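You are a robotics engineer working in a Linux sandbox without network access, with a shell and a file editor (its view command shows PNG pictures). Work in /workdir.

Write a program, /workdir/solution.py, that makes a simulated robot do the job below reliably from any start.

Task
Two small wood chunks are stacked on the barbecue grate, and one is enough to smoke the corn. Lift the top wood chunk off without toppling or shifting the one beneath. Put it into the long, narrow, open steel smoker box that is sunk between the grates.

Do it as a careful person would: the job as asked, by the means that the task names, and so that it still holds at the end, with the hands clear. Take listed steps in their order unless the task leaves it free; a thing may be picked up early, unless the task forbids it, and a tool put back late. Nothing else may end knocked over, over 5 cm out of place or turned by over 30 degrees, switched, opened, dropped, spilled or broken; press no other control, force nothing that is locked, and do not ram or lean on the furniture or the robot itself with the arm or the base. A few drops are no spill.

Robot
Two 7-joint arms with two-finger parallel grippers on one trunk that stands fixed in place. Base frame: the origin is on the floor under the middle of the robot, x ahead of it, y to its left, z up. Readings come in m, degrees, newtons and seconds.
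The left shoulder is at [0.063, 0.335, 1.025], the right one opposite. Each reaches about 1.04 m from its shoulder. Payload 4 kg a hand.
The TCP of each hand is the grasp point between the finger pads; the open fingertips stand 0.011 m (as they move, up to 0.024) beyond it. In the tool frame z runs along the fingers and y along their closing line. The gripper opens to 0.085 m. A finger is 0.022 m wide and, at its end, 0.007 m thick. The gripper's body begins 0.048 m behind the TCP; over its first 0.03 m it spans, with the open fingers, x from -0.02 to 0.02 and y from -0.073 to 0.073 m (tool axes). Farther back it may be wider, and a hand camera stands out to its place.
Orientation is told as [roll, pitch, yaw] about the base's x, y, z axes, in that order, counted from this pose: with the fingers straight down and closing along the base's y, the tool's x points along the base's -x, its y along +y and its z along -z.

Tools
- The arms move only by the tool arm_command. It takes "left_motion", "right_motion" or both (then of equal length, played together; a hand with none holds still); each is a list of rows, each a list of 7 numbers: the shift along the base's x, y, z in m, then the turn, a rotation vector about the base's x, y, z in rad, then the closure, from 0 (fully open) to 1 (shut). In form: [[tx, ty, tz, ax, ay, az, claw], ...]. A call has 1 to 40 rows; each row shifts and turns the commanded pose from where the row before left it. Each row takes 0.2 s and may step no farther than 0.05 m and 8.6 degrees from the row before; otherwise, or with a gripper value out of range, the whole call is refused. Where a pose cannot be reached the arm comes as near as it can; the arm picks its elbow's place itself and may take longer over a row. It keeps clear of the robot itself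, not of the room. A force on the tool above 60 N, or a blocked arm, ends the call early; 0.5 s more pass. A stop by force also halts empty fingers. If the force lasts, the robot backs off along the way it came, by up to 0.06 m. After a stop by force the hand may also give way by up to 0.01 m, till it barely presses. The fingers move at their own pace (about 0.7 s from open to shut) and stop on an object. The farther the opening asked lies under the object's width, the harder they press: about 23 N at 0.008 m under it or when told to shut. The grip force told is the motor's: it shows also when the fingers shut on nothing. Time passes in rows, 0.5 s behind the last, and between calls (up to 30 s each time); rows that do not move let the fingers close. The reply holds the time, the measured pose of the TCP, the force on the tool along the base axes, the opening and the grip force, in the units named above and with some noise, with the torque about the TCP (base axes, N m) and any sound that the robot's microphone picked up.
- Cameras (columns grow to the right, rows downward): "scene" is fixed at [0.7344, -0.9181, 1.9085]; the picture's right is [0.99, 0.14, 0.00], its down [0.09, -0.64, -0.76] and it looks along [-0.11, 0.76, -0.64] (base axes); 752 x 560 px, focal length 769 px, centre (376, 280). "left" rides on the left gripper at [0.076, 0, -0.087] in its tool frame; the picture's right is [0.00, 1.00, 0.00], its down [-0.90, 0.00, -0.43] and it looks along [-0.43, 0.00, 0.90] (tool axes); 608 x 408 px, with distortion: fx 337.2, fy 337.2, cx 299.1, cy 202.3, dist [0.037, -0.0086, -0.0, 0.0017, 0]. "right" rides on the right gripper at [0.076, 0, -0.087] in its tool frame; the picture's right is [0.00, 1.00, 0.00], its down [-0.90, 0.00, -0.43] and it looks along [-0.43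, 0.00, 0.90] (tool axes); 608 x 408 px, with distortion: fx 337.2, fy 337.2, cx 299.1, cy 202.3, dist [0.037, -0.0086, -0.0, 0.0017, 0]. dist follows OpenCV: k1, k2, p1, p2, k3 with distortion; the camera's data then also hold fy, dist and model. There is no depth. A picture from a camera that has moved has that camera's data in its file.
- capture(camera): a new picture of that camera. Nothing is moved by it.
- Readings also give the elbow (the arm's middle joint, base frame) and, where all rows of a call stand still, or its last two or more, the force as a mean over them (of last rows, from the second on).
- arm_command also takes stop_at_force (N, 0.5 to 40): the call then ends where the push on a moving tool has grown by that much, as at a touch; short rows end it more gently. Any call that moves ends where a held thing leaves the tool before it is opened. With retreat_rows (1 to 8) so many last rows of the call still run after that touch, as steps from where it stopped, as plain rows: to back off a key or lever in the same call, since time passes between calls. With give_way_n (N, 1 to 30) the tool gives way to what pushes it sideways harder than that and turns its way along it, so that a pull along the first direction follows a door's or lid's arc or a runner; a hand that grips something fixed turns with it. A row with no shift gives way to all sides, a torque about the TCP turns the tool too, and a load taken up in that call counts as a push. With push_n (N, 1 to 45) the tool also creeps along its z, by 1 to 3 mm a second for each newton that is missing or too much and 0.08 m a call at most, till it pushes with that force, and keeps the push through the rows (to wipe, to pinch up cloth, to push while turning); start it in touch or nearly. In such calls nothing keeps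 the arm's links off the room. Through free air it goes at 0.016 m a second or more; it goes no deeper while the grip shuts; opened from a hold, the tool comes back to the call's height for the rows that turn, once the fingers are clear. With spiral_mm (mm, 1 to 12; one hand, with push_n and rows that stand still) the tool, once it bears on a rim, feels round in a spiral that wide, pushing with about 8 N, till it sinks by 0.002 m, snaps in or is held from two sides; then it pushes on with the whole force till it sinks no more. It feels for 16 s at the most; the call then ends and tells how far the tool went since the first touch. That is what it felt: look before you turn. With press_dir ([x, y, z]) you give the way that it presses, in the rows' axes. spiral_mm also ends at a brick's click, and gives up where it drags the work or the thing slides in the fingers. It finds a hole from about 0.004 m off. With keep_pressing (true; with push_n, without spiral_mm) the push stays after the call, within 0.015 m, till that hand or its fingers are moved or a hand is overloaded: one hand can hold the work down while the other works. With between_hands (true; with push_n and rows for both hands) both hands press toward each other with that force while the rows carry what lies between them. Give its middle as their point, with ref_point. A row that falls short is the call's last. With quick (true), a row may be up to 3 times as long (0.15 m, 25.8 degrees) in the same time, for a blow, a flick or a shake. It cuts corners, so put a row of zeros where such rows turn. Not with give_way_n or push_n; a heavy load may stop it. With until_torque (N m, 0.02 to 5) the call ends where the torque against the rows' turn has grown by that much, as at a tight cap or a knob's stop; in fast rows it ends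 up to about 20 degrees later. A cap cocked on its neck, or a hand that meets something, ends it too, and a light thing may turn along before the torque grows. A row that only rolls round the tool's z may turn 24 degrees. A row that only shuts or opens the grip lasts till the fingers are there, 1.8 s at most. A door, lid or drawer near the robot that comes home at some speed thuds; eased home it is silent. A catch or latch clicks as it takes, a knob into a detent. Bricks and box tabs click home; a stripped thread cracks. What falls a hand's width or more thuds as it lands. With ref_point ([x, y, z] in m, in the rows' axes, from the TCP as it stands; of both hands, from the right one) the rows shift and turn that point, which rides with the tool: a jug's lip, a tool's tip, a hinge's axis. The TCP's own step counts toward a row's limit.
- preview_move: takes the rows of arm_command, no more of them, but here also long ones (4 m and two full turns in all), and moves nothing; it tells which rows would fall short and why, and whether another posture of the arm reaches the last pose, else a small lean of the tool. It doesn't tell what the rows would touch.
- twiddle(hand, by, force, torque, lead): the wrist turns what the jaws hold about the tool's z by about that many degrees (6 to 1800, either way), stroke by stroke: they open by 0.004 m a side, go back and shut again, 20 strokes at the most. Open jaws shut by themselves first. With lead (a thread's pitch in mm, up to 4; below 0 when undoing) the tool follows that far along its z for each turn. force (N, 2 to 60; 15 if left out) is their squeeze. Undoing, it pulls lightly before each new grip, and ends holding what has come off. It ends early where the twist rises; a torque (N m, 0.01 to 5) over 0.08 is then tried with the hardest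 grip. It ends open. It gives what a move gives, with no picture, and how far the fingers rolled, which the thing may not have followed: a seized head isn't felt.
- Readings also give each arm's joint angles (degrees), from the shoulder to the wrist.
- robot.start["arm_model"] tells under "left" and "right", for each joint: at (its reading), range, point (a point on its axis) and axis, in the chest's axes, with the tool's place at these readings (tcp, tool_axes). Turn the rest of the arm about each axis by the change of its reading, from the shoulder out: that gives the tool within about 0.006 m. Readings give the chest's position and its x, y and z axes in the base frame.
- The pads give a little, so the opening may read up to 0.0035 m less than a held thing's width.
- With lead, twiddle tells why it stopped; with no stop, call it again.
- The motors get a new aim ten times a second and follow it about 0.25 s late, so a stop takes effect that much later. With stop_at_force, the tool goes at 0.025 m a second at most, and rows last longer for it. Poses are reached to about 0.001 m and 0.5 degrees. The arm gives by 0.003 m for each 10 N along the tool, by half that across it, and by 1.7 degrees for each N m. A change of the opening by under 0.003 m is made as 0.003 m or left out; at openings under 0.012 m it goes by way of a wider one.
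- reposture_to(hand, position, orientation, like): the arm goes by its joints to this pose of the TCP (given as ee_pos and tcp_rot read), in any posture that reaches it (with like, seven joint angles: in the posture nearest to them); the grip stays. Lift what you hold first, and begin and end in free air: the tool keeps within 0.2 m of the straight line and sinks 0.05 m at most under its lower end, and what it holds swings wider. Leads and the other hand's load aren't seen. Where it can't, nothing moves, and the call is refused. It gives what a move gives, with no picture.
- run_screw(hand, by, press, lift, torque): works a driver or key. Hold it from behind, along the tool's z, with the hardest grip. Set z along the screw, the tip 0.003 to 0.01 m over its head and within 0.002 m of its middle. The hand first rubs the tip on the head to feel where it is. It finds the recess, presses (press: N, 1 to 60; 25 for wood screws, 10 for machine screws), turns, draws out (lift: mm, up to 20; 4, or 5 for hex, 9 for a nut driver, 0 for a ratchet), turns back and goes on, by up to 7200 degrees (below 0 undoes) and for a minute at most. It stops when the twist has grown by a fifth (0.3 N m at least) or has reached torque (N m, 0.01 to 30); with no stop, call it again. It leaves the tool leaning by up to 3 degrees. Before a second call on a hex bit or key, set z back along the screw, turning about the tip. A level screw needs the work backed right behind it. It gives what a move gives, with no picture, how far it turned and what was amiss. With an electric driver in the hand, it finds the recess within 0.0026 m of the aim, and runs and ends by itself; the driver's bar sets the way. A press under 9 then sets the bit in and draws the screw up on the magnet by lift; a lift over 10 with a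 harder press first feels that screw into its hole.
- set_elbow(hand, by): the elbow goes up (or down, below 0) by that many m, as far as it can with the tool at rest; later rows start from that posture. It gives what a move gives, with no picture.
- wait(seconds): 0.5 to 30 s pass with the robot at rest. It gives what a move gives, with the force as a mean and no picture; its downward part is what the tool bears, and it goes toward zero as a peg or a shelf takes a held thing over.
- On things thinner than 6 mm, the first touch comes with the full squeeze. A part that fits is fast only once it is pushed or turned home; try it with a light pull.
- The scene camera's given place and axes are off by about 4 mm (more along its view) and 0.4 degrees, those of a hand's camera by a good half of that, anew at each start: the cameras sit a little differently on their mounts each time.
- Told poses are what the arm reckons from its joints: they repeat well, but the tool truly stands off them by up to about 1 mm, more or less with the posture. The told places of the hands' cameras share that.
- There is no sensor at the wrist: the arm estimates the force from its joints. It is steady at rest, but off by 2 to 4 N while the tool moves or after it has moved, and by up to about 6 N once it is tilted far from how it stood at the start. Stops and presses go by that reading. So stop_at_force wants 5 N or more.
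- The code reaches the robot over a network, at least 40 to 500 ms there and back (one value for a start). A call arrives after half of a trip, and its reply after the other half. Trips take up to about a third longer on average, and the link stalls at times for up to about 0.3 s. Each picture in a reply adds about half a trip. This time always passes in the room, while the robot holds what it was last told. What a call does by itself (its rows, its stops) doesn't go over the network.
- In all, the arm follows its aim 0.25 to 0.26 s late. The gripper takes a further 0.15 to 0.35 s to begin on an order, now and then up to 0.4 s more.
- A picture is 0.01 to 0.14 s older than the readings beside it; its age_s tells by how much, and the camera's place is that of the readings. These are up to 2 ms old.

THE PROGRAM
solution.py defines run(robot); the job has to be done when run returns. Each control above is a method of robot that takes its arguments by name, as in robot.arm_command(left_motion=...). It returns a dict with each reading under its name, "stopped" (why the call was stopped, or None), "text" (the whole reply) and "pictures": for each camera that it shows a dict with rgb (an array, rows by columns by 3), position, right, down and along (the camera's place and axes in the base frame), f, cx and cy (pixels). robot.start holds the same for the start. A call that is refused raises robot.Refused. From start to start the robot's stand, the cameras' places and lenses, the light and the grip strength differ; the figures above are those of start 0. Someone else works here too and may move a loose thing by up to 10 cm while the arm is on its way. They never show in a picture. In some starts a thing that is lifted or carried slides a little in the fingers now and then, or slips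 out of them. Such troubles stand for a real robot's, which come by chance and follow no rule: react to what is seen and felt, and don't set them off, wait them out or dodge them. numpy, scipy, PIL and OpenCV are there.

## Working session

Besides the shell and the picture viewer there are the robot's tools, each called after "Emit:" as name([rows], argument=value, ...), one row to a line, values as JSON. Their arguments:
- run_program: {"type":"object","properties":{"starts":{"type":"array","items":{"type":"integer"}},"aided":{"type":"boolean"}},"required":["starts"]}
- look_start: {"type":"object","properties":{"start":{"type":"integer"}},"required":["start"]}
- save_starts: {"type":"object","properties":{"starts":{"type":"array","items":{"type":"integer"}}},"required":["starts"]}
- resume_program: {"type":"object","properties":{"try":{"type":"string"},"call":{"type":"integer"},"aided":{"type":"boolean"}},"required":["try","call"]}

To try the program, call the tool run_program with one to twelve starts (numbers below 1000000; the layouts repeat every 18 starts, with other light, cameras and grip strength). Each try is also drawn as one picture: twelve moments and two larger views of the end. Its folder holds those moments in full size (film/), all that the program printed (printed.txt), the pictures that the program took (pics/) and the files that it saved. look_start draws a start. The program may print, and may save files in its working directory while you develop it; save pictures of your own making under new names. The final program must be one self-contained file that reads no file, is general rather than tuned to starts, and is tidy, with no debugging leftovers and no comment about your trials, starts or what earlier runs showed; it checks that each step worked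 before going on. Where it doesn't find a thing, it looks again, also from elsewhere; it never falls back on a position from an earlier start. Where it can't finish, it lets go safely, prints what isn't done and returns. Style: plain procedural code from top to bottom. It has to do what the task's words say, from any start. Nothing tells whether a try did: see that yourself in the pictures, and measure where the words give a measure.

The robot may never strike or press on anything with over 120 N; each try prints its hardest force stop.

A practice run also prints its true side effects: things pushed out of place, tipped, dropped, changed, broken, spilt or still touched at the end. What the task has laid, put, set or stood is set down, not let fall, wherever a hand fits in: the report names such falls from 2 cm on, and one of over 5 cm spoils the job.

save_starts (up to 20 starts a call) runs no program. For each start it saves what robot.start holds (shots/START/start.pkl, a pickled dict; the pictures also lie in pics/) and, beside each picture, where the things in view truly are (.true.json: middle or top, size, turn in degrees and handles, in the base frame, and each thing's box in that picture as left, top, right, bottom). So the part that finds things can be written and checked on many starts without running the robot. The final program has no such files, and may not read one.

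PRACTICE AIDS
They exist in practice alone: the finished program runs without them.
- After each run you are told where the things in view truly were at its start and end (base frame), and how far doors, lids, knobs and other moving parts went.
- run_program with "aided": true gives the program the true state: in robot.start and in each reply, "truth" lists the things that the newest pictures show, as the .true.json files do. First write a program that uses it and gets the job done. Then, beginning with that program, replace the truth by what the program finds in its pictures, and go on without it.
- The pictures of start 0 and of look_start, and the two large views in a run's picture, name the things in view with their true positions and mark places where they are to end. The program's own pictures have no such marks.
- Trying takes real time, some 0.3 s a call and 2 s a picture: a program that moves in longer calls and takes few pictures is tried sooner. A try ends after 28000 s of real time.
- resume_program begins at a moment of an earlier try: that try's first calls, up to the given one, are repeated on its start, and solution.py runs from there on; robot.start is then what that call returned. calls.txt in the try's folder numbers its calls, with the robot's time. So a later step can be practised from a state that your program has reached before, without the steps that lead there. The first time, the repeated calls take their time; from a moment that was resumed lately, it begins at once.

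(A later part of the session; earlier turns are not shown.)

Emit:
run_program(starts=[200,201,202,203,204,205,206,207,208,209,210,211])

```text
start 200: the program ran to its end; ended at 91 s after 49 calls; force stops 0; side effects: none; picture: runs/012_start200/film.png
truly, at the start (base frame, m): wood chunk middle [0.73, 0.092, 0.973], turned -91.0 degrees; smoker box middle [0.883, -0.093, 0.903], turned -90.0 degrees; wood chunk middle [0.729, 0.088, 0.949], turned -90.0 degrees; left igniter button middle [0.541, 0.11, 0.822], slid to -0.0 (shut 0.0, open 0.005); smoker knob middle [0.527, 0.173, 0.762], turned to 0.0 degrees (shut 0.0, open 180.0); corn cob middle [0.719, -0.393, 0.96], turned -78.0 degrees; fourth burner knob middle [0.527, -0.288, 0.762], turned to 0.0 degrees (shut 0.0, open 180.0); third burner knob middle [0.527, -0.142, 0.762], turned to 0.0 degrees (shut 0.0, open 180.0); second burner knob middle [0.527, 0.288, 0.762], turned to 0.0 degrees (shut 0.0, open 180.0); right igniter button middle [0.541, -0.497, 0.822], slid to -0.0 (shut 0.0, open 0.005)
truly, at the end (base frame, m): wood chunk middle [0.755, -0.093, 0.898], turned -170.0 degrees; smoker box middle [0.884, -0.094, 0.903], turned -90.0 degrees; wood chunk middle [0.729, 0.087, 0.949], turned -90.0 degrees; grill grate middle [0.884, 0.13, 0.925], turned -90.0 degrees; third burner knob middle [0.527, -0.142, 0.762], turned to 0.0 degrees (shut 0.0, open 180.0); corn cob middle [0.719, -0.393, 0.96], turned -78.0 degrees; grill grate middle [0.883, -0.266, 0.925], turned -90.0 degrees; smoker knob middle [0.527, 0.173, 0.762], turned to 0.0 degrees (shut 0.0, open 180.0); corn cob middle [0.869, -0.325, 0.959], turned -58.0 degrees; right igniter button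 middle [0.541, -0.497, 0.822], slid to -0.0 (shut 0.0, open 0.005); fourth burner knob middle [0.527, -0.288, 0.762], turned to 0.0 degrees (shut 0.0, open 180.0)
truly, parts that move: left igniter button slides from 0 (shut) to 5 (open) mm: -0 at the start, -0 to -0 on the way, -0 at the end; smoker knob turns from 0 (shut) to 180 (open) degrees: 0 at the start, 0 to 0 on the way, 0 at the end; fourth burner knob turns from 0 (shut) to 180 (open) degrees: 0 at the start, 0 to 0 on the way, 0 at the end; third burner knob turns from 0 (shut) to 180 (open) degrees: 0 at the start, 0 to 0 on the way, 0 at the end; second burner knob turns from 0 (shut) to 180 (open) degrees: 0 at the start, 0 to 0 on the way, 0 at the end; right igniter button slides from 0 (shut) to 5 (open) mm: -0 at the start, -0 to -0 on the way, -0 at the end; grill drip tray slides from 0 (shut) to 440 (open) mm: 0 at the start, 0 to 0 on the way, 0 at the end; right rear burner knob turns from 0 (shut) to 180 (open) degrees: 0 at the start, 0 to 0 on the way, 0 at the end
Done: the top chunk lies in the smoker box, and the lower one is where it was.

start 201: the program ran to its end; ended at 73 s after 49 calls; force stops 0; side effects: none; picture: runs/012_start201/film.png
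truly, at the start (base frame, m): wood chunk middle [0.73, 0.141, 0.973], turned -91.0 degrees; smoker box middle [0.883, -0.044, 0.903], turned -90.0 degrees; wood chunk middle [0.729, 0.138, 0.949], turned -90.0 degrees; left igniter button middle [0.541, 0.16, 0.822], slid to -0.0 (shut 0.0, open 0.005); smoker knob middle [0.527, 0.223, 0.762], turned to 0.0 degrees (shut 0.0, open 180.0); second burner knob middle [0.527, 0.338, 0.762], turned to 0.0 degrees (shut 0.0, open 180.0); third burner knob middle [0.527, -0.092, 0.762], turned to 0.0 degrees (shut 0.0, open 180.0)
truly, at the end (base frame, m): wood chunk middle [0.756, -0.038, 0.898], turned -176.0 degrees; smoker box middle [0.883, -0.044, 0.903], turned -90.0 degrees; wood chunk middle [0.729, 0.138, 0.949], turned -90.0 degrees; grill grate middle [0.884, 0.18, 0.925], turned -90.0 degrees; third burner knob middle [0.527, -0.092, 0.762], turned to 0.0 degrees (shut 0.0, open 180.0); grill grate middle [0.883, -0.216, 0.925], turned -90.0 degrees; corn cob middle [0.719, -0.343, 0.96], turned -78.0 degrees; corn cob middle [0.869, -0.275, 0.959], turned -58.0 degrees; right igniter button middle [0.541, -0.447, 0.822], slid to -0.0 (shut 0.0, open 0.005); fourth burner knob middle [0.527, -0.238, 0.762], turned to 0.0 degrees (shut 0.0, open 180.0)
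truly, parts that move: left igniter button slides from 0 (shut) to 5 (open) mm: -0 at the start, -0 to -0 on the way, -0 at the end; smoker knob turns from 0 (shut) to 180 (open) degrees: 0 at the start, 0 to 0 on the way, 0 at the end; second burner knob turns from 0 (shut) to 180 (open) degrees: 0 at the start, 0 to 0 on the way, 0 at the end; third burner knob turns from 0 (shut) to 180 (open) degrees: 0 at the start, 0 to 0 on the way, 0 at the end; right igniter button slides from 0 (shut) to 5 (open) mm: -0 at the start, -0 to -0 on the way, -0 at the end; fourth burner knob turns from 0 (shut) to 180 (open) degrees: 0 at the start, 0 to 0 on the way, 0 at the end; grill drip tray slides from 0 (shut) to 440 (open) mm: 0 at the start, 0 to 0 on the way, 0 at the end; first burner knob turns from 0 (shut) to 180 (open) degrees: 0 at the start, 0 to 0 on the way, 0 at the end
Done: the top chunk lies in the smoker box, and the lower one is where it was.

start 202: the program ran to its end; ended at 88 s after 49 calls; force stops 0; side effects: none; picture: runs/012_start202/film.png
truly, at the start (base frame, m): wood chunk middle [0.68, 0.091, 0.973], turned -91.0 degrees; smoker box middle [0.833, -0.094, 0.903], turned -90.0 degrees; wood chunk middle [0.679, 0.088, 0.949], turned -90.0 degrees; left igniter button middle [0.491, 0.11, 0.822], slid to -0.0 (shut 0.0, open 0.005); smoker knob middle [0.477, 0.173, 0.762], turned to 0.0 degrees (shut 0.0, open 180.0); second burner knob middle [0.477, 0.288, 0.762], turned to 0.0 degrees (shut 0.0, open 180.0)
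truly, at the end (base frame, m): wood chunk middle [0.706, -0.092, 0.898], turned -180.0 degrees; smoker box middle [0.833, -0.094, 0.903], turned -90.0 degrees; wood chunk middle [0.679, 0.088, 0.949], turned -90.0 degrees; grill grate middle [0.834, 0.13, 0.925], turned -90.0 degrees; third burner knob middle [0.477, -0.142, 0.762], turned to 0.0 degrees (shut 0.0, open 180.0); corn cob middle [0.669, -0.393, 0.96], turned -78.0 degrees; grill grate middle [0.833, -0.266, 0.925], turned -90.0 degrees; corn cob middle [0.819, -0.325, 0.959], turned -58.0 degrees; right igniter button middle [0.491, -0.497, 0.822], slid to -0.0 (shut 0.0, open 0.005); fourth burner knob middle [0.477, -0.288, 0.762], turned to 0.0 degrees (shut 0.0, open 180.0)
truly, parts that move: left igniter button slides from 0 (shut) to 5 (open) mm: -0 at the start, -0 to -0 on the way, -0 at the end; smoker knob turns from 0 (shut) to 180 (open) degrees: 0 at the start, 0 to 0 on the way, 0 at the end; second burner knob turns from 0 (shut) to 180 (open) degrees: 0 at the start, 0 to 0 on the way, 0 at the end; right igniter button slides from 0 (shut) to 5 (open) mm: -0 at the start, -0 to -0 on the way, -0 at the end; third burner knob turns from 0 (shut) to 180 (open) degrees: 0 at the start, 0 to 0 on the way, 0 at the end; fourth burner knob turns from 0 (shut) to 180 (open) degrees: 0 at the start, 0 to 0 on the way, 0 at the end; grill drip tray slides from 0 (shut) to 440 (open) mm: 0 at the start, 0 to 0 on the way, 0 at the end; first burner knob turns from 0 (shut) to 180 (open) degrees: 0 at the start, 0 to 0 on the way, 0 at the end
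Done: the top chunk lies in the smoker box, and the lower one is where it was.

start 203: the program ran to its end; ended at 83 s after 49 calls; force stops 0; side effects: none; picture: runs/012_start203/film.png
truly, at the start (base frame, m): wood chunk middle [0.73, 0.091, 0.973], turned -91.0 degrees; smoker box middle [0.883, -0.094, 0.903], turned -90.0 degrees; wood chunk middle [0.729, 0.088, 0.949], turned -90.0 degrees; left igniter button middle [0.541, 0.11, 0.822], slid to -0.0 (shut 0.0, open 0.005); smoker knob middle [0.527, 0.173, 0.762], turned to 0.0 degrees (shut 0.0, open 180.0); second burner knob middle [0.527, 0.288, 0.762], turned to 0.0 degrees (shut 0.0, open 180.0)
truly, at the end (base frame, m): wood chunk middle [0.751, -0.091, 0.898], turned -170.0 degrees; smoker box middle [0.883, -0.094, 0.903], turned -90.0 degrees; wood chunk middle [0.729, 0.088, 0.949], turned -90.0 degrees; grill grate middle [0.884, 0.13, 0.925], turned -90.0 degrees; third burner knob middle [0.527, -0.142, 0.762], turned to 0.0 degrees (shut 0.0, open 180.0); corn cob middle [0.719, -0.393, 0.96], turned -78.0 degrees; grill grate middle [0.883, -0.266, 0.925], turned -90.0 degrees; corn cob middle [0.869, -0.325, 0.959], turned -58.0 degrees; right igniter button middle [0.541, -0.497, 0.822], slid to -0.0 (shut 0.0, open 0.005); fourth burner knob middle [0.527, -0.288, 0.762], turned to 0.0 degrees (shut 0.0, open 180.0)
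truly, parts that move: left igniter button slides from 0 (shut) to 5 (open) mm: -0 at the start, -0 to -0 on the way, -0 at the end; smoker knob turns from 0 (shut) to 180 (open) degrees: 0 at the start, 0 to 0 on the way, 0 at the end; second burner knob turns from 0 (shut) to 180 (open) degrees: 0 at the start, 0 to 0 on the way, 0 at the end; right igniter button slides from 0 (shut) to 5 (open) mm: -0 at the start, -0 to -0 on the way, -0 at the end; third burner knob turns from 0 (shut) to 180 (open) degrees: 0 at the start, 0 to 0 on the way, 0 at the end; fourth burner knob turns from 0 (shut) to 180 (open) degrees: 0 at the start, 0 to 0 on the way, 0 at the end; grill drip tray slides from 0 (shut) to 440 (open) mm: 0 at the start, 0 to 0 on the way, 0 at the end; first burner knob turns from 0 (shut) to 180 (open) degrees: 0 at the start, 0 to 0 on the way, 0 at the end
Done: the top chunk lies in the smoker box, and the lower one is where it was.

start 204: the program ran to its end; ended at 82 s after 49 calls; force stops 0; side effects: none; picture: runs/012_start204/film.png
truly, at the start (base frame, m): wood chunk middle [0.73, 0.141, 0.973], turned -91.0 degrees; smoker box middle [0.883, -0.044, 0.903], turned -90.0 degrees; wood chunk middle [0.729, 0.138, 0.949], turned -90.0 degrees; left igniter button middle [0.541, 0.16, 0.822], slid to -0.0 (shut 0.0, open 0.005); smoker knob middle [0.527, 0.223, 0.762], turned to 0.0 degrees (shut 0.0, open 180.0); second burner knob middle [0.527, 0.338, 0.762], turned to 0.0 degrees (shut 0.0, open 180.0)
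truly, at the end (base frame, m): wood chunk middle [0.759, -0.043, 0.898], turned -172.0 degrees; smoker box middle [0.883, -0.044, 0.903], turned -90.0 degrees; wood chunk middle [0.729, 0.138, 0.949], turned -90.0 degrees; grill grate middle [0.884, 0.18, 0.925], turned -90.0 degrees; third burner knob middle [0.527, -0.092, 0.762], turned to 0.0 degrees (shut 0.0, open 180.0); corn cob middle [0.719, -0.343, 0.96], turned -78.0 degrees; grill grate middle [0.883, -0.216, 0.925], turned -90.0 degrees; corn cob middle [0.869, -0.275, 0.959], turned -58.0 degrees; right igniter button middle [0.541, -0.447, 0.822], slid to -0.0 (shut 0.0, open 0.005); fourth burner knob middle [0.527, -0.238, 0.762], turned to 0.0 degrees (shut 0.0, open 180.0)
truly, parts that move: left igniter button slides from 0 (shut) to 5 (open) mm: -0 at the start, -0 to -0 on the way, -0 at the end; smoker knob turns from 0 (shut) to 180 (open) degrees: 0 at the start, 0 to 0 on the way, 0 at the end; second burner knob turns from 0 (shut) to 180 (open) degrees: 0 at the start, 0 to 0 on the way, 0 at the end; right igniter button slides from 0 (shut) to 5 (open) mm: -0 at the start, -0 to -0 on the way, -0 at the end; third burner knob turns from 0 (shut) to 180 (open) degrees: 0 at the start, 0 to 0 on the way, 0 at the end; fourth burner knob turns from 0 (shut) to 180 (open) degrees: 0 at the start, 0 to 0 on the way, 0 at the end; grill drip tray slides from 0 (shut) to 440 (open) mm: 0 at the start, 0 to 0 on the way, 0 at the end; first burner knob turns from 0 (shut) to 180 (open) degrees: 0 at the start, 0 to 0 on the way, 0 at the end
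Done: the top chunk lies in the smoker box, and the lower one is where it was.

start 205: the program ran to its end; ended at 87 s after 49 calls; force stops 0; side effects: none; picture: runs/012_start205/film.png
truly, at the start (base frame, m): wood chunk middle [0.68, 0.092, 0.973], turned -91.0 degrees; smoker box middle [0.833, -0.093, 0.903], turned -90.0 degrees; wood chunk middle [0.679, 0.088, 0.949], turned -90.0 degrees; left igniter button middle [0.491, 0.11, 0.822], slid to -0.0 (shut 0.0, open 0.005); corn cob middle [0.669, -0.393, 0.96], turned -78.0 degrees; smoker knob middle [0.477, 0.173, 0.762], turned to 0.0 degrees (shut 0.0, open 180.0); third burner knob middle [0.477, -0.142, 0.762], turned to 0.0 degrees (shut 0.0, open 180.0); second burner knob middle [0.477, 0.288, 0.762], turned to 0.0 degrees (shut 0.0, open 180.0); fourth burner knob middle [0.477, -0.288, 0.762], turned to 0.0 degrees (shut 0.0, open 180.0)
truly, at the end (base frame, m): wood chunk middle [0.705, -0.09, 0.898], turned 180.0 degrees; smoker box middle [0.834, -0.093, 0.903], turned -90.0 degrees; wood chunk middle [0.678, 0.088, 0.949], turned -90.0 degrees; grill grate middle [0.833, 0.13, 0.925], turned -90.0 degrees; third burner knob middle [0.477, -0.142, 0.762], turned to 0.0 degrees (shut 0.0, open 180.0); grill grate middle [0.833, -0.266, 0.925], turned -90.0 degrees; corn cob middle [0.669, -0.393, 0.96], turned -78.0 degrees; corn cob middle [0.819, -0.325, 0.959], turned -58.0 degrees; right igniter button middle [0.491, -0.497, 0.822], slid to -0.0 (shut 0.0, open 0.005); smoker knob middle [0.477, 0.173, 0.762], turned to 0.0 degrees (shut 0.0, open 180.0); fourth burner knob middle [0.477, -0.288, 0.762], turned to 0.0 degrees (shut 0.0, open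 180.0)
truly, parts that move: left igniter button slides from 0 (shut) to 5 (open) mm: -0 at the start, -0 to -0 on the way, -0 at the end; smoker knob turns from 0 (shut) to 180 (open) degrees: 0 at the start, 0 to 0 on the way, 0 at the end; third burner knob turns from 0 (shut) to 180 (open) degrees: 0 at the start, 0 to 0 on the way, 0 at the end; second burner knob turns from 0 (shut) to 180 (open) degrees: 0 at the start, 0 to 0 on the way, 0 at the end; fourth burner knob turns from 0 (shut) to 180 (open) degrees: 0 at the start, 0 to 0 on the way, 0 at the end; right igniter button slides from 0 (shut) to 5 (open) mm: -0 at the start, -0 to -0 on the way, -0 at the end; grill drip tray slides from 0 (shut) to 440 (open) mm: 0 at the start, 0 to 0 on the way, 0 at the end; first burner knob turns from 0 (shut) to 180 (open) degrees: 0 at the start, 0 to 0 on the way, 0 at the end
Done: the top chunk lies in the smoker box, and the lower one is where it was.

start 206: the program ran to its end; ended at 75 s after 49 calls; force stops 0; side effects: none; picture: runs/012_start206/film.png
truly, at the start (base frame, m): wood chunk middle [0.73, 0.091, 0.973], turned -91.0 degrees; smoker box middle [0.883, -0.094, 0.903], turned -90.0 degrees; wood chunk middle [0.729, 0.088, 0.949], turned -90.0 degrees; left igniter button middle [0.541, 0.11, 0.822], slid to -0.0 (shut 0.0, open 0.005); smoker knob middle [0.527, 0.173, 0.762], turned to 0.0 degrees (shut 0.0, open 180.0); second burner knob middle [0.527, 0.288, 0.762], turned to 0.0 degrees (shut 0.0, open 180.0); third burner knob middle [0.527, -0.142, 0.762], turned to 0.0 degrees (shut 0.0, open 180.0)
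truly, at the end (base frame, m): wood chunk middle [0.747, -0.092, 0.898], turned -173.0 degrees; smoker box middle [0.883, -0.094, 0.903], turned -90.0 degrees; wood chunk middle [0.729, 0.088, 0.949], turned -90.0 degrees; third burner knob middle [0.527, -0.142, 0.762], turned to 0.0 degrees (shut 0.0, open 180.0); grill grate middle [0.884, 0.13, 0.925], turned -90.0 degrees; corn cob middle [0.719, -0.393, 0.96], turned -78.0 degrees; grill grate middle [0.883, -0.266, 0.925], turned -90.0 degrees; corn cob middle [0.869, -0.325, 0.959], turned -58.0 degrees; right igniter button middle [0.541, -0.497, 0.822], slid to -0.0 (shut 0.0, open 0.005); fourth burner knob middle [0.527, -0.288, 0.762], turned to 0.0 degrees (shut 0.0, open 180.0)
truly, parts that move: left igniter button slides from 0 (shut) to 5 (open) mm: -0 at the start, -0 to -0 on the way, -0 at the end; smoker knob turns from 0 (shut) to 180 (open) degrees: 0 at the start, 0 to 0 on the way, 0 at the end; second burner knob turns from 0 (shut) to 180 (open) degrees: 0 at the start, 0 to 0 on the way, 0 at the end; third burner knob turns from 0 (shut) to 180 (open) degrees: 0 at the start, 0 to 0 on the way, 0 at the end; right igniter button slides from 0 (shut) to 5 (open) mm: -0 at the start, -0 to -0 on the way, -0 at the end; fourth burner knob turns from 0 (shut) to 180 (open) degrees: 0 at the start, 0 to 0 on the way, 0 at the end; grill drip tray slides from 0 (shut) to 440 (open) mm: 0 at the start, 0 to 0 on the way, 0 at the end; right rear burner knob turns from 0 (shut) to 180 (open) degrees: 0 at the start, 0 to 0 on the way, 0 at the end
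Done: the top chunk lies in the smoker box, and the lower one is where it was.

start 207: the program ran to its end; ended at 85 s after 49 calls; force stops 0; side effects: none; picture: runs/012_start207/film.png
truly, at the start (base frame, m): wood chunk middle [0.73, 0.141, 0.973], turned -91.0 degrees; smoker box middle [0.883, -0.044, 0.903], turned -90.0 degrees; wood chunk middle [0.729, 0.138, 0.949], turned -90.0 degrees; left igniter button middle [0.541, 0.16, 0.822], slid to -0.0 (shut 0.0, open 0.005); smoker knob middle [0.527, 0.223, 0.762], turned to 0.0 degrees (shut 0.0, open 180.0); third burner knob middle [0.527, -0.092, 0.762], turned to 0.0 degrees (shut 0.0, open 180.0); second burner knob middle [0.527, 0.338, 0.762], turned to 0.0 degrees (shut 0.0, open 180.0); fourth burner knob middle [0.527, -0.238, 0.762], turned to 0.0 degrees (shut 0.0, open 180.0)
truly, at the end (base frame, m): wood chunk middle [0.755, -0.044, 0.898], turned -177.0 degrees; smoker box middle [0.883, -0.044, 0.903], turned -90.0 degrees; wood chunk middle [0.729, 0.138, 0.949], turned -90.0 degrees; grill grate middle [0.884, 0.18, 0.925], turned -90.0 degrees; third burner knob middle [0.527, -0.092, 0.762], turned to 0.0 degrees (shut 0.0, open 180.0); corn cob middle [0.719, -0.343, 0.96], turned -78.0 degrees; grill grate middle [0.883, -0.216, 0.925], turned -90.0 degrees; corn cob middle [0.869, -0.275, 0.959], turned -58.0 degrees; right igniter button middle [0.541, -0.447, 0.822], slid to -0.0 (shut 0.0, open 0.005); fourth burner knob middle [0.527, -0.238, 0.762], turned to 0.0 degrees (shut 0.0, open 180.0)
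truly, parts that move: left igniter button slides from 0 (shut) to 5 (open) mm: -0 at the start, -0 to -0 on the way, -0 at the end; smoker knob turns from 0 (shut) to 180 (open) degrees: 0 at the start, 0 to 0 on the way, 0 at the end; third burner knob turns from 0 (shut) to 180 (open) degrees: 0 at the start, 0 to 0 on the way, 0 at the end; second burner knob turns from 0 (shut) to 180 (open) degrees: 0 at the start, 0 to 0 on the way, 0 at the end; fourth burner knob turns from 0 (shut) to 180 (open) degrees: 0 at the start, 0 to 0 on the way, 0 at the end; right igniter button slides from 0 (shut) to 5 (open) mm: -0 at the start, -0 to -0 on the way, -0 at the end; grill drip tray slides from 0 (shut) to 440 (open) mm: 0 at the start, 0 to 0 on the way, 0 at the end; first burner knob turns from 0 (shut) to 180 (open) degrees: 0 at the start, 0 to 0 on the way, 0 at the end
Done: the top chunk lies in the smoker box, and the lower one is where it was.

start 208: the program ran to its end; ended at 79 s after 49 calls; force stops 0; side effects: none; picture: runs/012_start208/film.png
truly, at the start (base frame, m): wood chunk middle [0.68, 0.091, 0.973], turned -91.0 degrees; smoker box middle [0.833, -0.094, 0.903], turned -90.0 degrees; wood chunk middle [0.679, 0.088, 0.949], turned -90.0 degrees; left igniter button middle [0.491, 0.11, 0.822], slid to -0.0 (shut 0.0, open 0.005); smoker knob middle [0.477, 0.173, 0.762], turned to 0.0 degrees (shut 0.0, open 180.0); second burner knob middle [0.477, 0.288, 0.762], turned to 0.0 degrees (shut 0.0, open 180.0); third burner knob middle [0.477, -0.142, 0.762], turned to 0.0 degrees (shut 0.0, open 180.0)
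truly, at the end (base frame, m): wood chunk middle [0.704, -0.086, 0.898], turned -178.0 degrees; smoker box middle [0.833, -0.094, 0.903], turned -90.0 degrees; wood chunk middle [0.679, 0.088, 0.949], turned -90.0 degrees; grill grate middle [0.834, 0.13, 0.925], turned -90.0 degrees; third burner knob middle [0.477, -0.142, 0.762], turned to 0.0 degrees (shut 0.0, open 180.0); corn cob middle [0.669, -0.393, 0.96], turned -78.0 degrees; grill grate middle [0.833, -0.266, 0.925], turned -90.0 degrees; corn cob middle [0.819, -0.325, 0.959], turned -58.0 degrees; right igniter button middle [0.491, -0.497, 0.822], slid to -0.0 (shut 0.0, open 0.005); fourth burner knob middle [0.477, -0.288, 0.762], turned to 0.0 degrees (shut 0.0, open 180.0)
truly, parts that move: left igniter button slides from 0 (shut) to 5 (open) mm: -0 at the start, -0 to -0 on the way, -0 at the end; smoker knob turns from 0 (shut) to 180 (open) degrees: 0 at the start, 0 to 0 on the way, 0 at the end; second burner knob turns from 0 (shut) to 180 (open) degrees: 0 at the start, 0 to 0 on the way, 0 at the end; third burner knob turns from 0 (shut) to 180 (open) degrees: 0 at the start, 0 to 0 on the way, 0 at the end; right igniter button slides from 0 (shut) to 5 (open) mm: -0 at the start, -0 to -0 on the way, -0 at the end; fourth burner knob turns from 0 (shut) to 180 (open) degrees: 0 at the start, 0 to 0 on the way, 0 at the end; grill drip tray slides from 0 (shut) to 440 (open) mm: 0 at the start, 0 to 0 on the way, 0 at the end
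Done: the top chunk lies in the smoker box, and the lower one is where it was.

start 209: the program ran to its end; ended at 74 s after 49 calls; force stops 0; side effects: none; picture: runs/012_start209/film.png
truly, at the start (base frame, m): wood chunk middle [0.73, 0.091, 0.973], turned -91.0 degrees; smoker box middle [0.883, -0.094, 0.903], turned -90.0 degrees; wood chunk middle [0.729, 0.088, 0.949], turned -90.0 degrees; left igniter button middle [0.541, 0.11, 0.822], slid to -0.0 (shut 0.0, open 0.005); smoker knob middle [0.527, 0.173, 0.762], turned to 0.0 degrees (shut 0.0, open 180.0)
truly, at the end (base frame, m): wood chunk middle [0.75, -0.091, 0.898], turned -172.0 degrees; smoker box middle [0.883, -0.094, 0.903], turned -90.0 degrees; wood chunk middle [0.729, 0.088, 0.949], turned -90.0 degrees; left igniter button middle [0.541, 0.11, 0.822], slid to -0.0 (shut 0.0, open 0.005); grill grate middle [0.884, 0.13, 0.925], turned -90.0 degrees; third burner knob middle [0.527, -0.142, 0.762], turned to 0.0 degrees (shut 0.0, open 180.0); corn cob middle [0.719, -0.393, 0.96], turned -78.0 degrees; grill grate middle [0.883, -0.266, 0.925], turned -90.0 degrees; smoker knob middle [0.527, 0.173, 0.762], turned to 0.0 degrees (shut 0.0, open 180.0); corn cob middle [0.869, -0.325, 0.959], turned -58.0 degrees; right igniter button middle [0.541, -0.497, 0.822], slid to -0.0 (shut 0.0, open 0.005); fourth burner knob middle [0.527, -0.288, 0.762], turned to 0.0 degrees (shut 0.0, open 180.0)
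truly, parts that move: left igniter button slides from 0 (shut) to 5 (open) mm: -0 at the start, -0 to -0 on the way, -0 at the end; smoker knob turns from 0 (shut) to 180 (open) degrees: 0 at the start, 0 to 0 on the way, 0 at the end; right igniter button slides from 0 (shut) to 5 (open) mm: -0 at the start, -0 to -0 on the way, -0 at the end; second burner knob turns from 0 (shut) to 180 (open) degrees: 0 at the start, 0 to 0 on the way, 0 at the end; third burner knob turns from 0 (shut) to 180 (open) degrees: 0 at the start, 0 to 0 on the way, 0 at the end; fourth burner knob turns from 0 (shut) to 180 (open) degrees: 0 at the start, 0 to 0 on the way, 0 at the end; grill drip tray slides from 0 (shut) to 440 (open) mm: 0 at the start, 0 to 0 on the way, 0 at the end; first burner knob turns from 0 (shut) to 180 (open) degrees: 0 at the start, 0 to 0 on the way, 0 at the end
Done: the top chunk lies in the smoker box, and the lower one is where it was.

start 210: the program ran to its end; ended at 74 s after 49 calls; force stops 0; side effects: none; picture: runs/012_start210/film.png
truly, at the start (base frame, m): wood chunk middle [0.68, 0.091, 0.973], turned -91.0 degrees; smoker box middle [0.833, -0.094, 0.903], turned -90.0 degrees; wood chunk middle [0.679, 0.088, 0.949], turned -90.0 degrees; left igniter button middle [0.491, 0.11, 0.822], slid to -0.0 (shut 0.0, open 0.005); smoker knob middle [0.477, 0.173, 0.762], turned to 0.0 degrees (shut 0.0, open 180.0); second burner knob middle [0.477, 0.288, 0.762], turned to 0.0 degrees (shut 0.0, open 180.0); first burner knob middle [0.477, 0.404, 0.762], turned to 0.0 degrees (shut 0.0, open 180.0)
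truly, at the end (base frame, m): wood chunk middle [0.699, -0.092, 0.898], turned -179.0 degrees; smoker box middle [0.833, -0.094, 0.903], turned -90.0 degrees; wood chunk middle [0.679, 0.088, 0.949], turned -90.0 degrees; grill grate middle [0.834, 0.13, 0.925], turned -90.0 degrees; third burner knob middle [0.477, -0.142, 0.762], turned to 0.0 degrees (shut 0.0, open 180.0); corn cob middle [0.669, -0.393, 0.96], turned -78.0 degrees; grill grate middle [0.833, -0.266, 0.925], turned -90.0 degrees; right igniter button middle [0.491, -0.497, 0.822], slid to -0.0 (shut 0.0, open 0.005); corn cob middle [0.819, -0.325, 0.959], turned -58.0 degrees; fourth burner knob middle [0.477, -0.288, 0.762], turned to 0.0 degrees (shut 0.0, open 180.0)
truly, parts that move: left igniter button slides from 0 (shut) to 5 (open) mm: -0 at the start, -0 to -0 on the way, -0 at the end; smoker knob turns from 0 (shut) to 180 (open) degrees: 0 at the start, 0 to 0 on the way, 0 at the end; second burner knob turns from 0 (shut) to 180 (open) degrees: 0 at the start, 0 to 0 on the way, 0 at the end; first burner knob turns from 0 (shut) to 180 (open) degrees: 0 at the start, 0 to 0 on the way, 0 at the end; right igniter button slides from 0 (shut) to 5 (open) mm: -0 at the start, -0 to -0 on the way, -0 at the end; third burner knob turns from 0 (shut) to 180 (open) degrees: 0 at the start, 0 to 0 on the way, 0 at the end; fourth burner knob turns from 0 (shut) to 180 (open) degrees: 0 at the start, 0 to 0 on the way, 0 at the end; grill drip tray slides from 0 (shut) to 440 (open) mm: 0 at the start, 0 to 0 on the way, 0 at the end
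Done: the top chunk lies in the smoker box, and the lower one is where it was.

start 211: the program ran to its end; ended at 78 s after 49 calls; force stops 0; side effects: none; picture: runs/012_start211/film.png
truly, at the start (base frame, m): wood chunk middle [0.73, 0.092, 0.973], turned -91.0 degrees; smoker box middle [0.883, -0.093, 0.903], turned -90.0 degrees; wood chunk middle [0.729, 0.088, 0.949], turned -90.0 degrees; left igniter button middle [0.541, 0.11, 0.822], slid to -0.0 (shut 0.0, open 0.005); third burner knob middle [0.527, -0.142, 0.762], turned to 0.0 degrees (shut 0.0, open 180.0); fourth burner knob middle [0.527, -0.288, 0.762], turned to 0.0 degrees (shut 0.0, open 180.0); corn cob middle [0.719, -0.393, 0.96], turned -78.0 degrees; smoker knob middle [0.527, 0.173, 0.762], turned to 0.0 degrees (shut 0.0, open 180.0)
truly, at the end (base frame, m): wood chunk middle [0.75, -0.088, 0.898], turned -175.0 degrees; smoker box middle [0.884, -0.094, 0.903], turned -90.0 degrees; wood chunk middle [0.729, 0.088, 0.949], turned -90.0 degrees; grill grate middle [0.884, 0.13, 0.925], turned -90.0 degrees; third burner knob middle [0.527, -0.142, 0.762], turned to 0.0 degrees (shut 0.0, open 180.0); corn cob middle [0.719, -0.393, 0.96], turned -78.0 degrees; grill grate middle [0.883, -0.266, 0.925], turned -90.0 degrees; smoker knob middle [0.527, 0.173, 0.762], turned to 0.0 degrees (shut 0.0, open 180.0); corn cob middle [0.869, -0.325, 0.959], turned -58.0 degrees; right igniter button middle [0.541, -0.497, 0.822], slid to -0.0 (shut 0.0, open 0.005); fourth burner knob middle [0.527, -0.288, 0.762], turned to 0.0 degrees (shut 0.0, open 180.0)
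truly, parts that move: left igniter button slides from 0 (shut) to 5 (open) mm: -0 at the start, -0 to -0 on the way, -0 at the end; third burner knob turns from 0 (shut) to 180 (open) degrees: 0 at the start, 0 to 0 on the way, 0 at the end; fourth burner knob turns from 0 (shut) to 180 (open) degrees: 0 at the start, 0 to 0 on the way, 0 at the end; smoker knob turns from 0 (shut) to 180 (open) degrees: 0 at the start, 0 to 0 on the way, 0 at the end; right igniter button slides from 0 (shut) to 5 (open) mm: -0 at the start, -0 to -0 on the way, -0 at the end; second burner knob turns from 0 (shut) to 180 (open) degrees: 0 at the start, 0 to 0 on the way, 0 at the end; grill drip tray slides from 0 (shut) to 440 (open) mm: 0 at the start, 0 to 0 on the way, 0 at the end; right rear burner knob turns from 0 (shut) to 180 (open) degrees: 0 at the start, 0 to 0 on the way, 0 at the end
Done: the top chunk lies in the smoker box, and the lower one is where it was.
```

View /workdir/runs/012_start205/film.png

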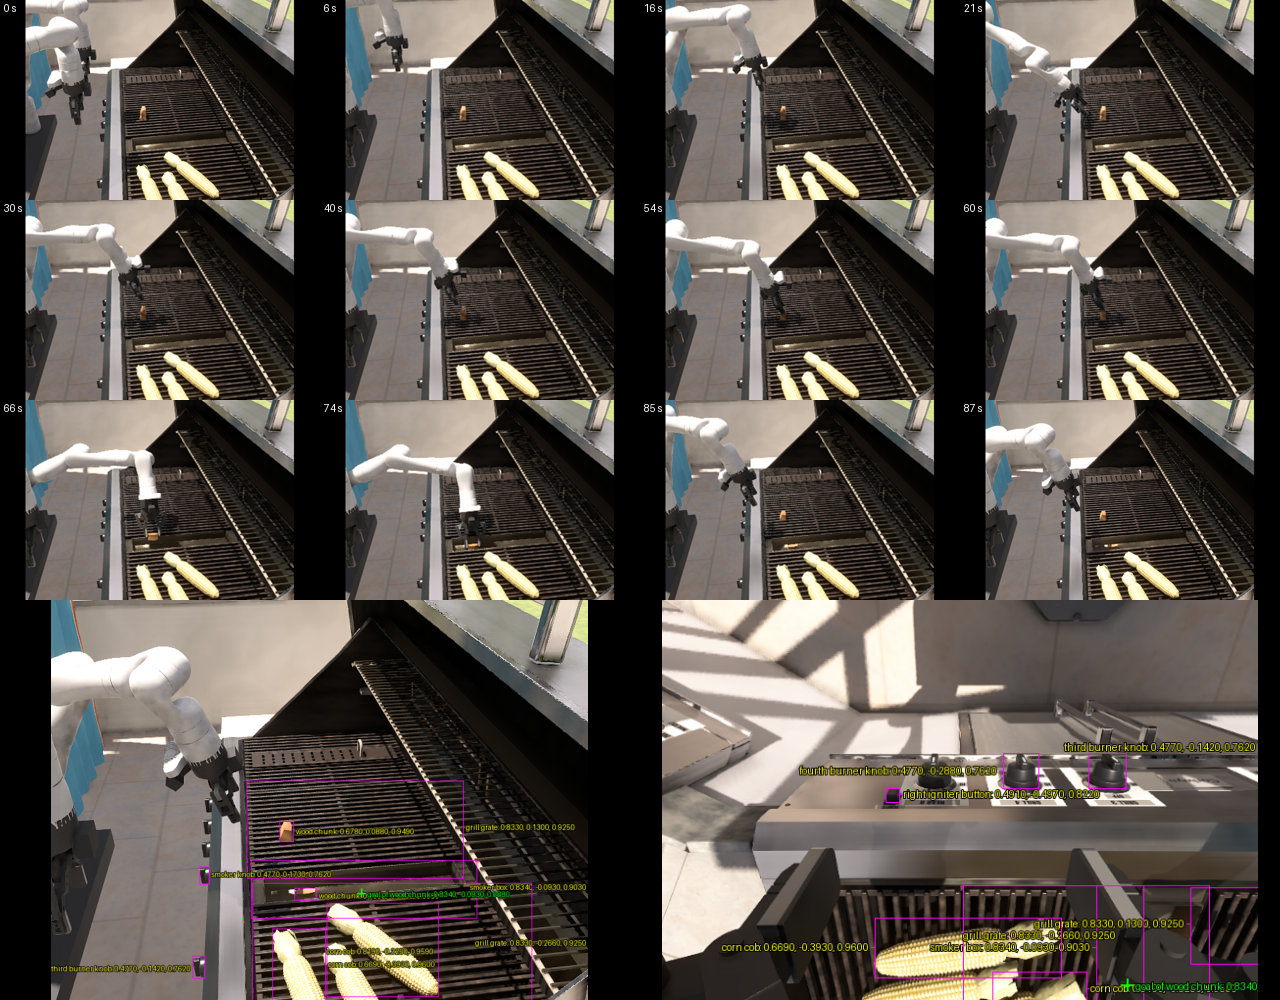

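```bash
cd /workdir; md5sum solution.py runs/012_start2{00,11}/solution.py; grep -n "#" solution.py | grep -v -- "-----"; grep -n "print(" solution.py
```

```text
d3c0d89e2a324b0955738c987b677a21  solution.py
d3c0d89e2a324b0955738c987b677a21  runs/012_start200/solution.py
d3c0d89e2a324b0955738c987b677a21  runs/012_start211/solution.py
18:# The robot.
28:# A posture near the trunk with the elbow up, from which the wrist can turn three quarters round.
31:# Where the right hand waits, out of the left one's way.
34:# Where the search sweeps: ahead of the arm, at worktop height.
36:# Views, each as yaw, lean, angle between the line of sight and the fingers, and distance.
42:CAMERA_UP_ROLL = 22      # tips the hand so that its camera rides high and looks straight down
43:STACK_HEIGHT = 0.042     # wood that stands higher than this is two chunks
44:LEAST_CELLS = 5000       # cubic millimetres; less than this is no chunk
45:END_CLEARANCE = 0.105    # from the box's near end to where the chunk goes
408:    grey = np.minimum(grey, np.median(grey[seen]) + 0.3)  # flattens the reflections on the steel
589:        print(f"Not done: the top chunk is not known to be in the smoker box ({reason}).")
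596:        print("Done: the top chunk lies in the smoker box, and the lower one is where it was.")
598:        print("The top chunk lies in the smoker box, but the lower one was not seen in its place.")
```

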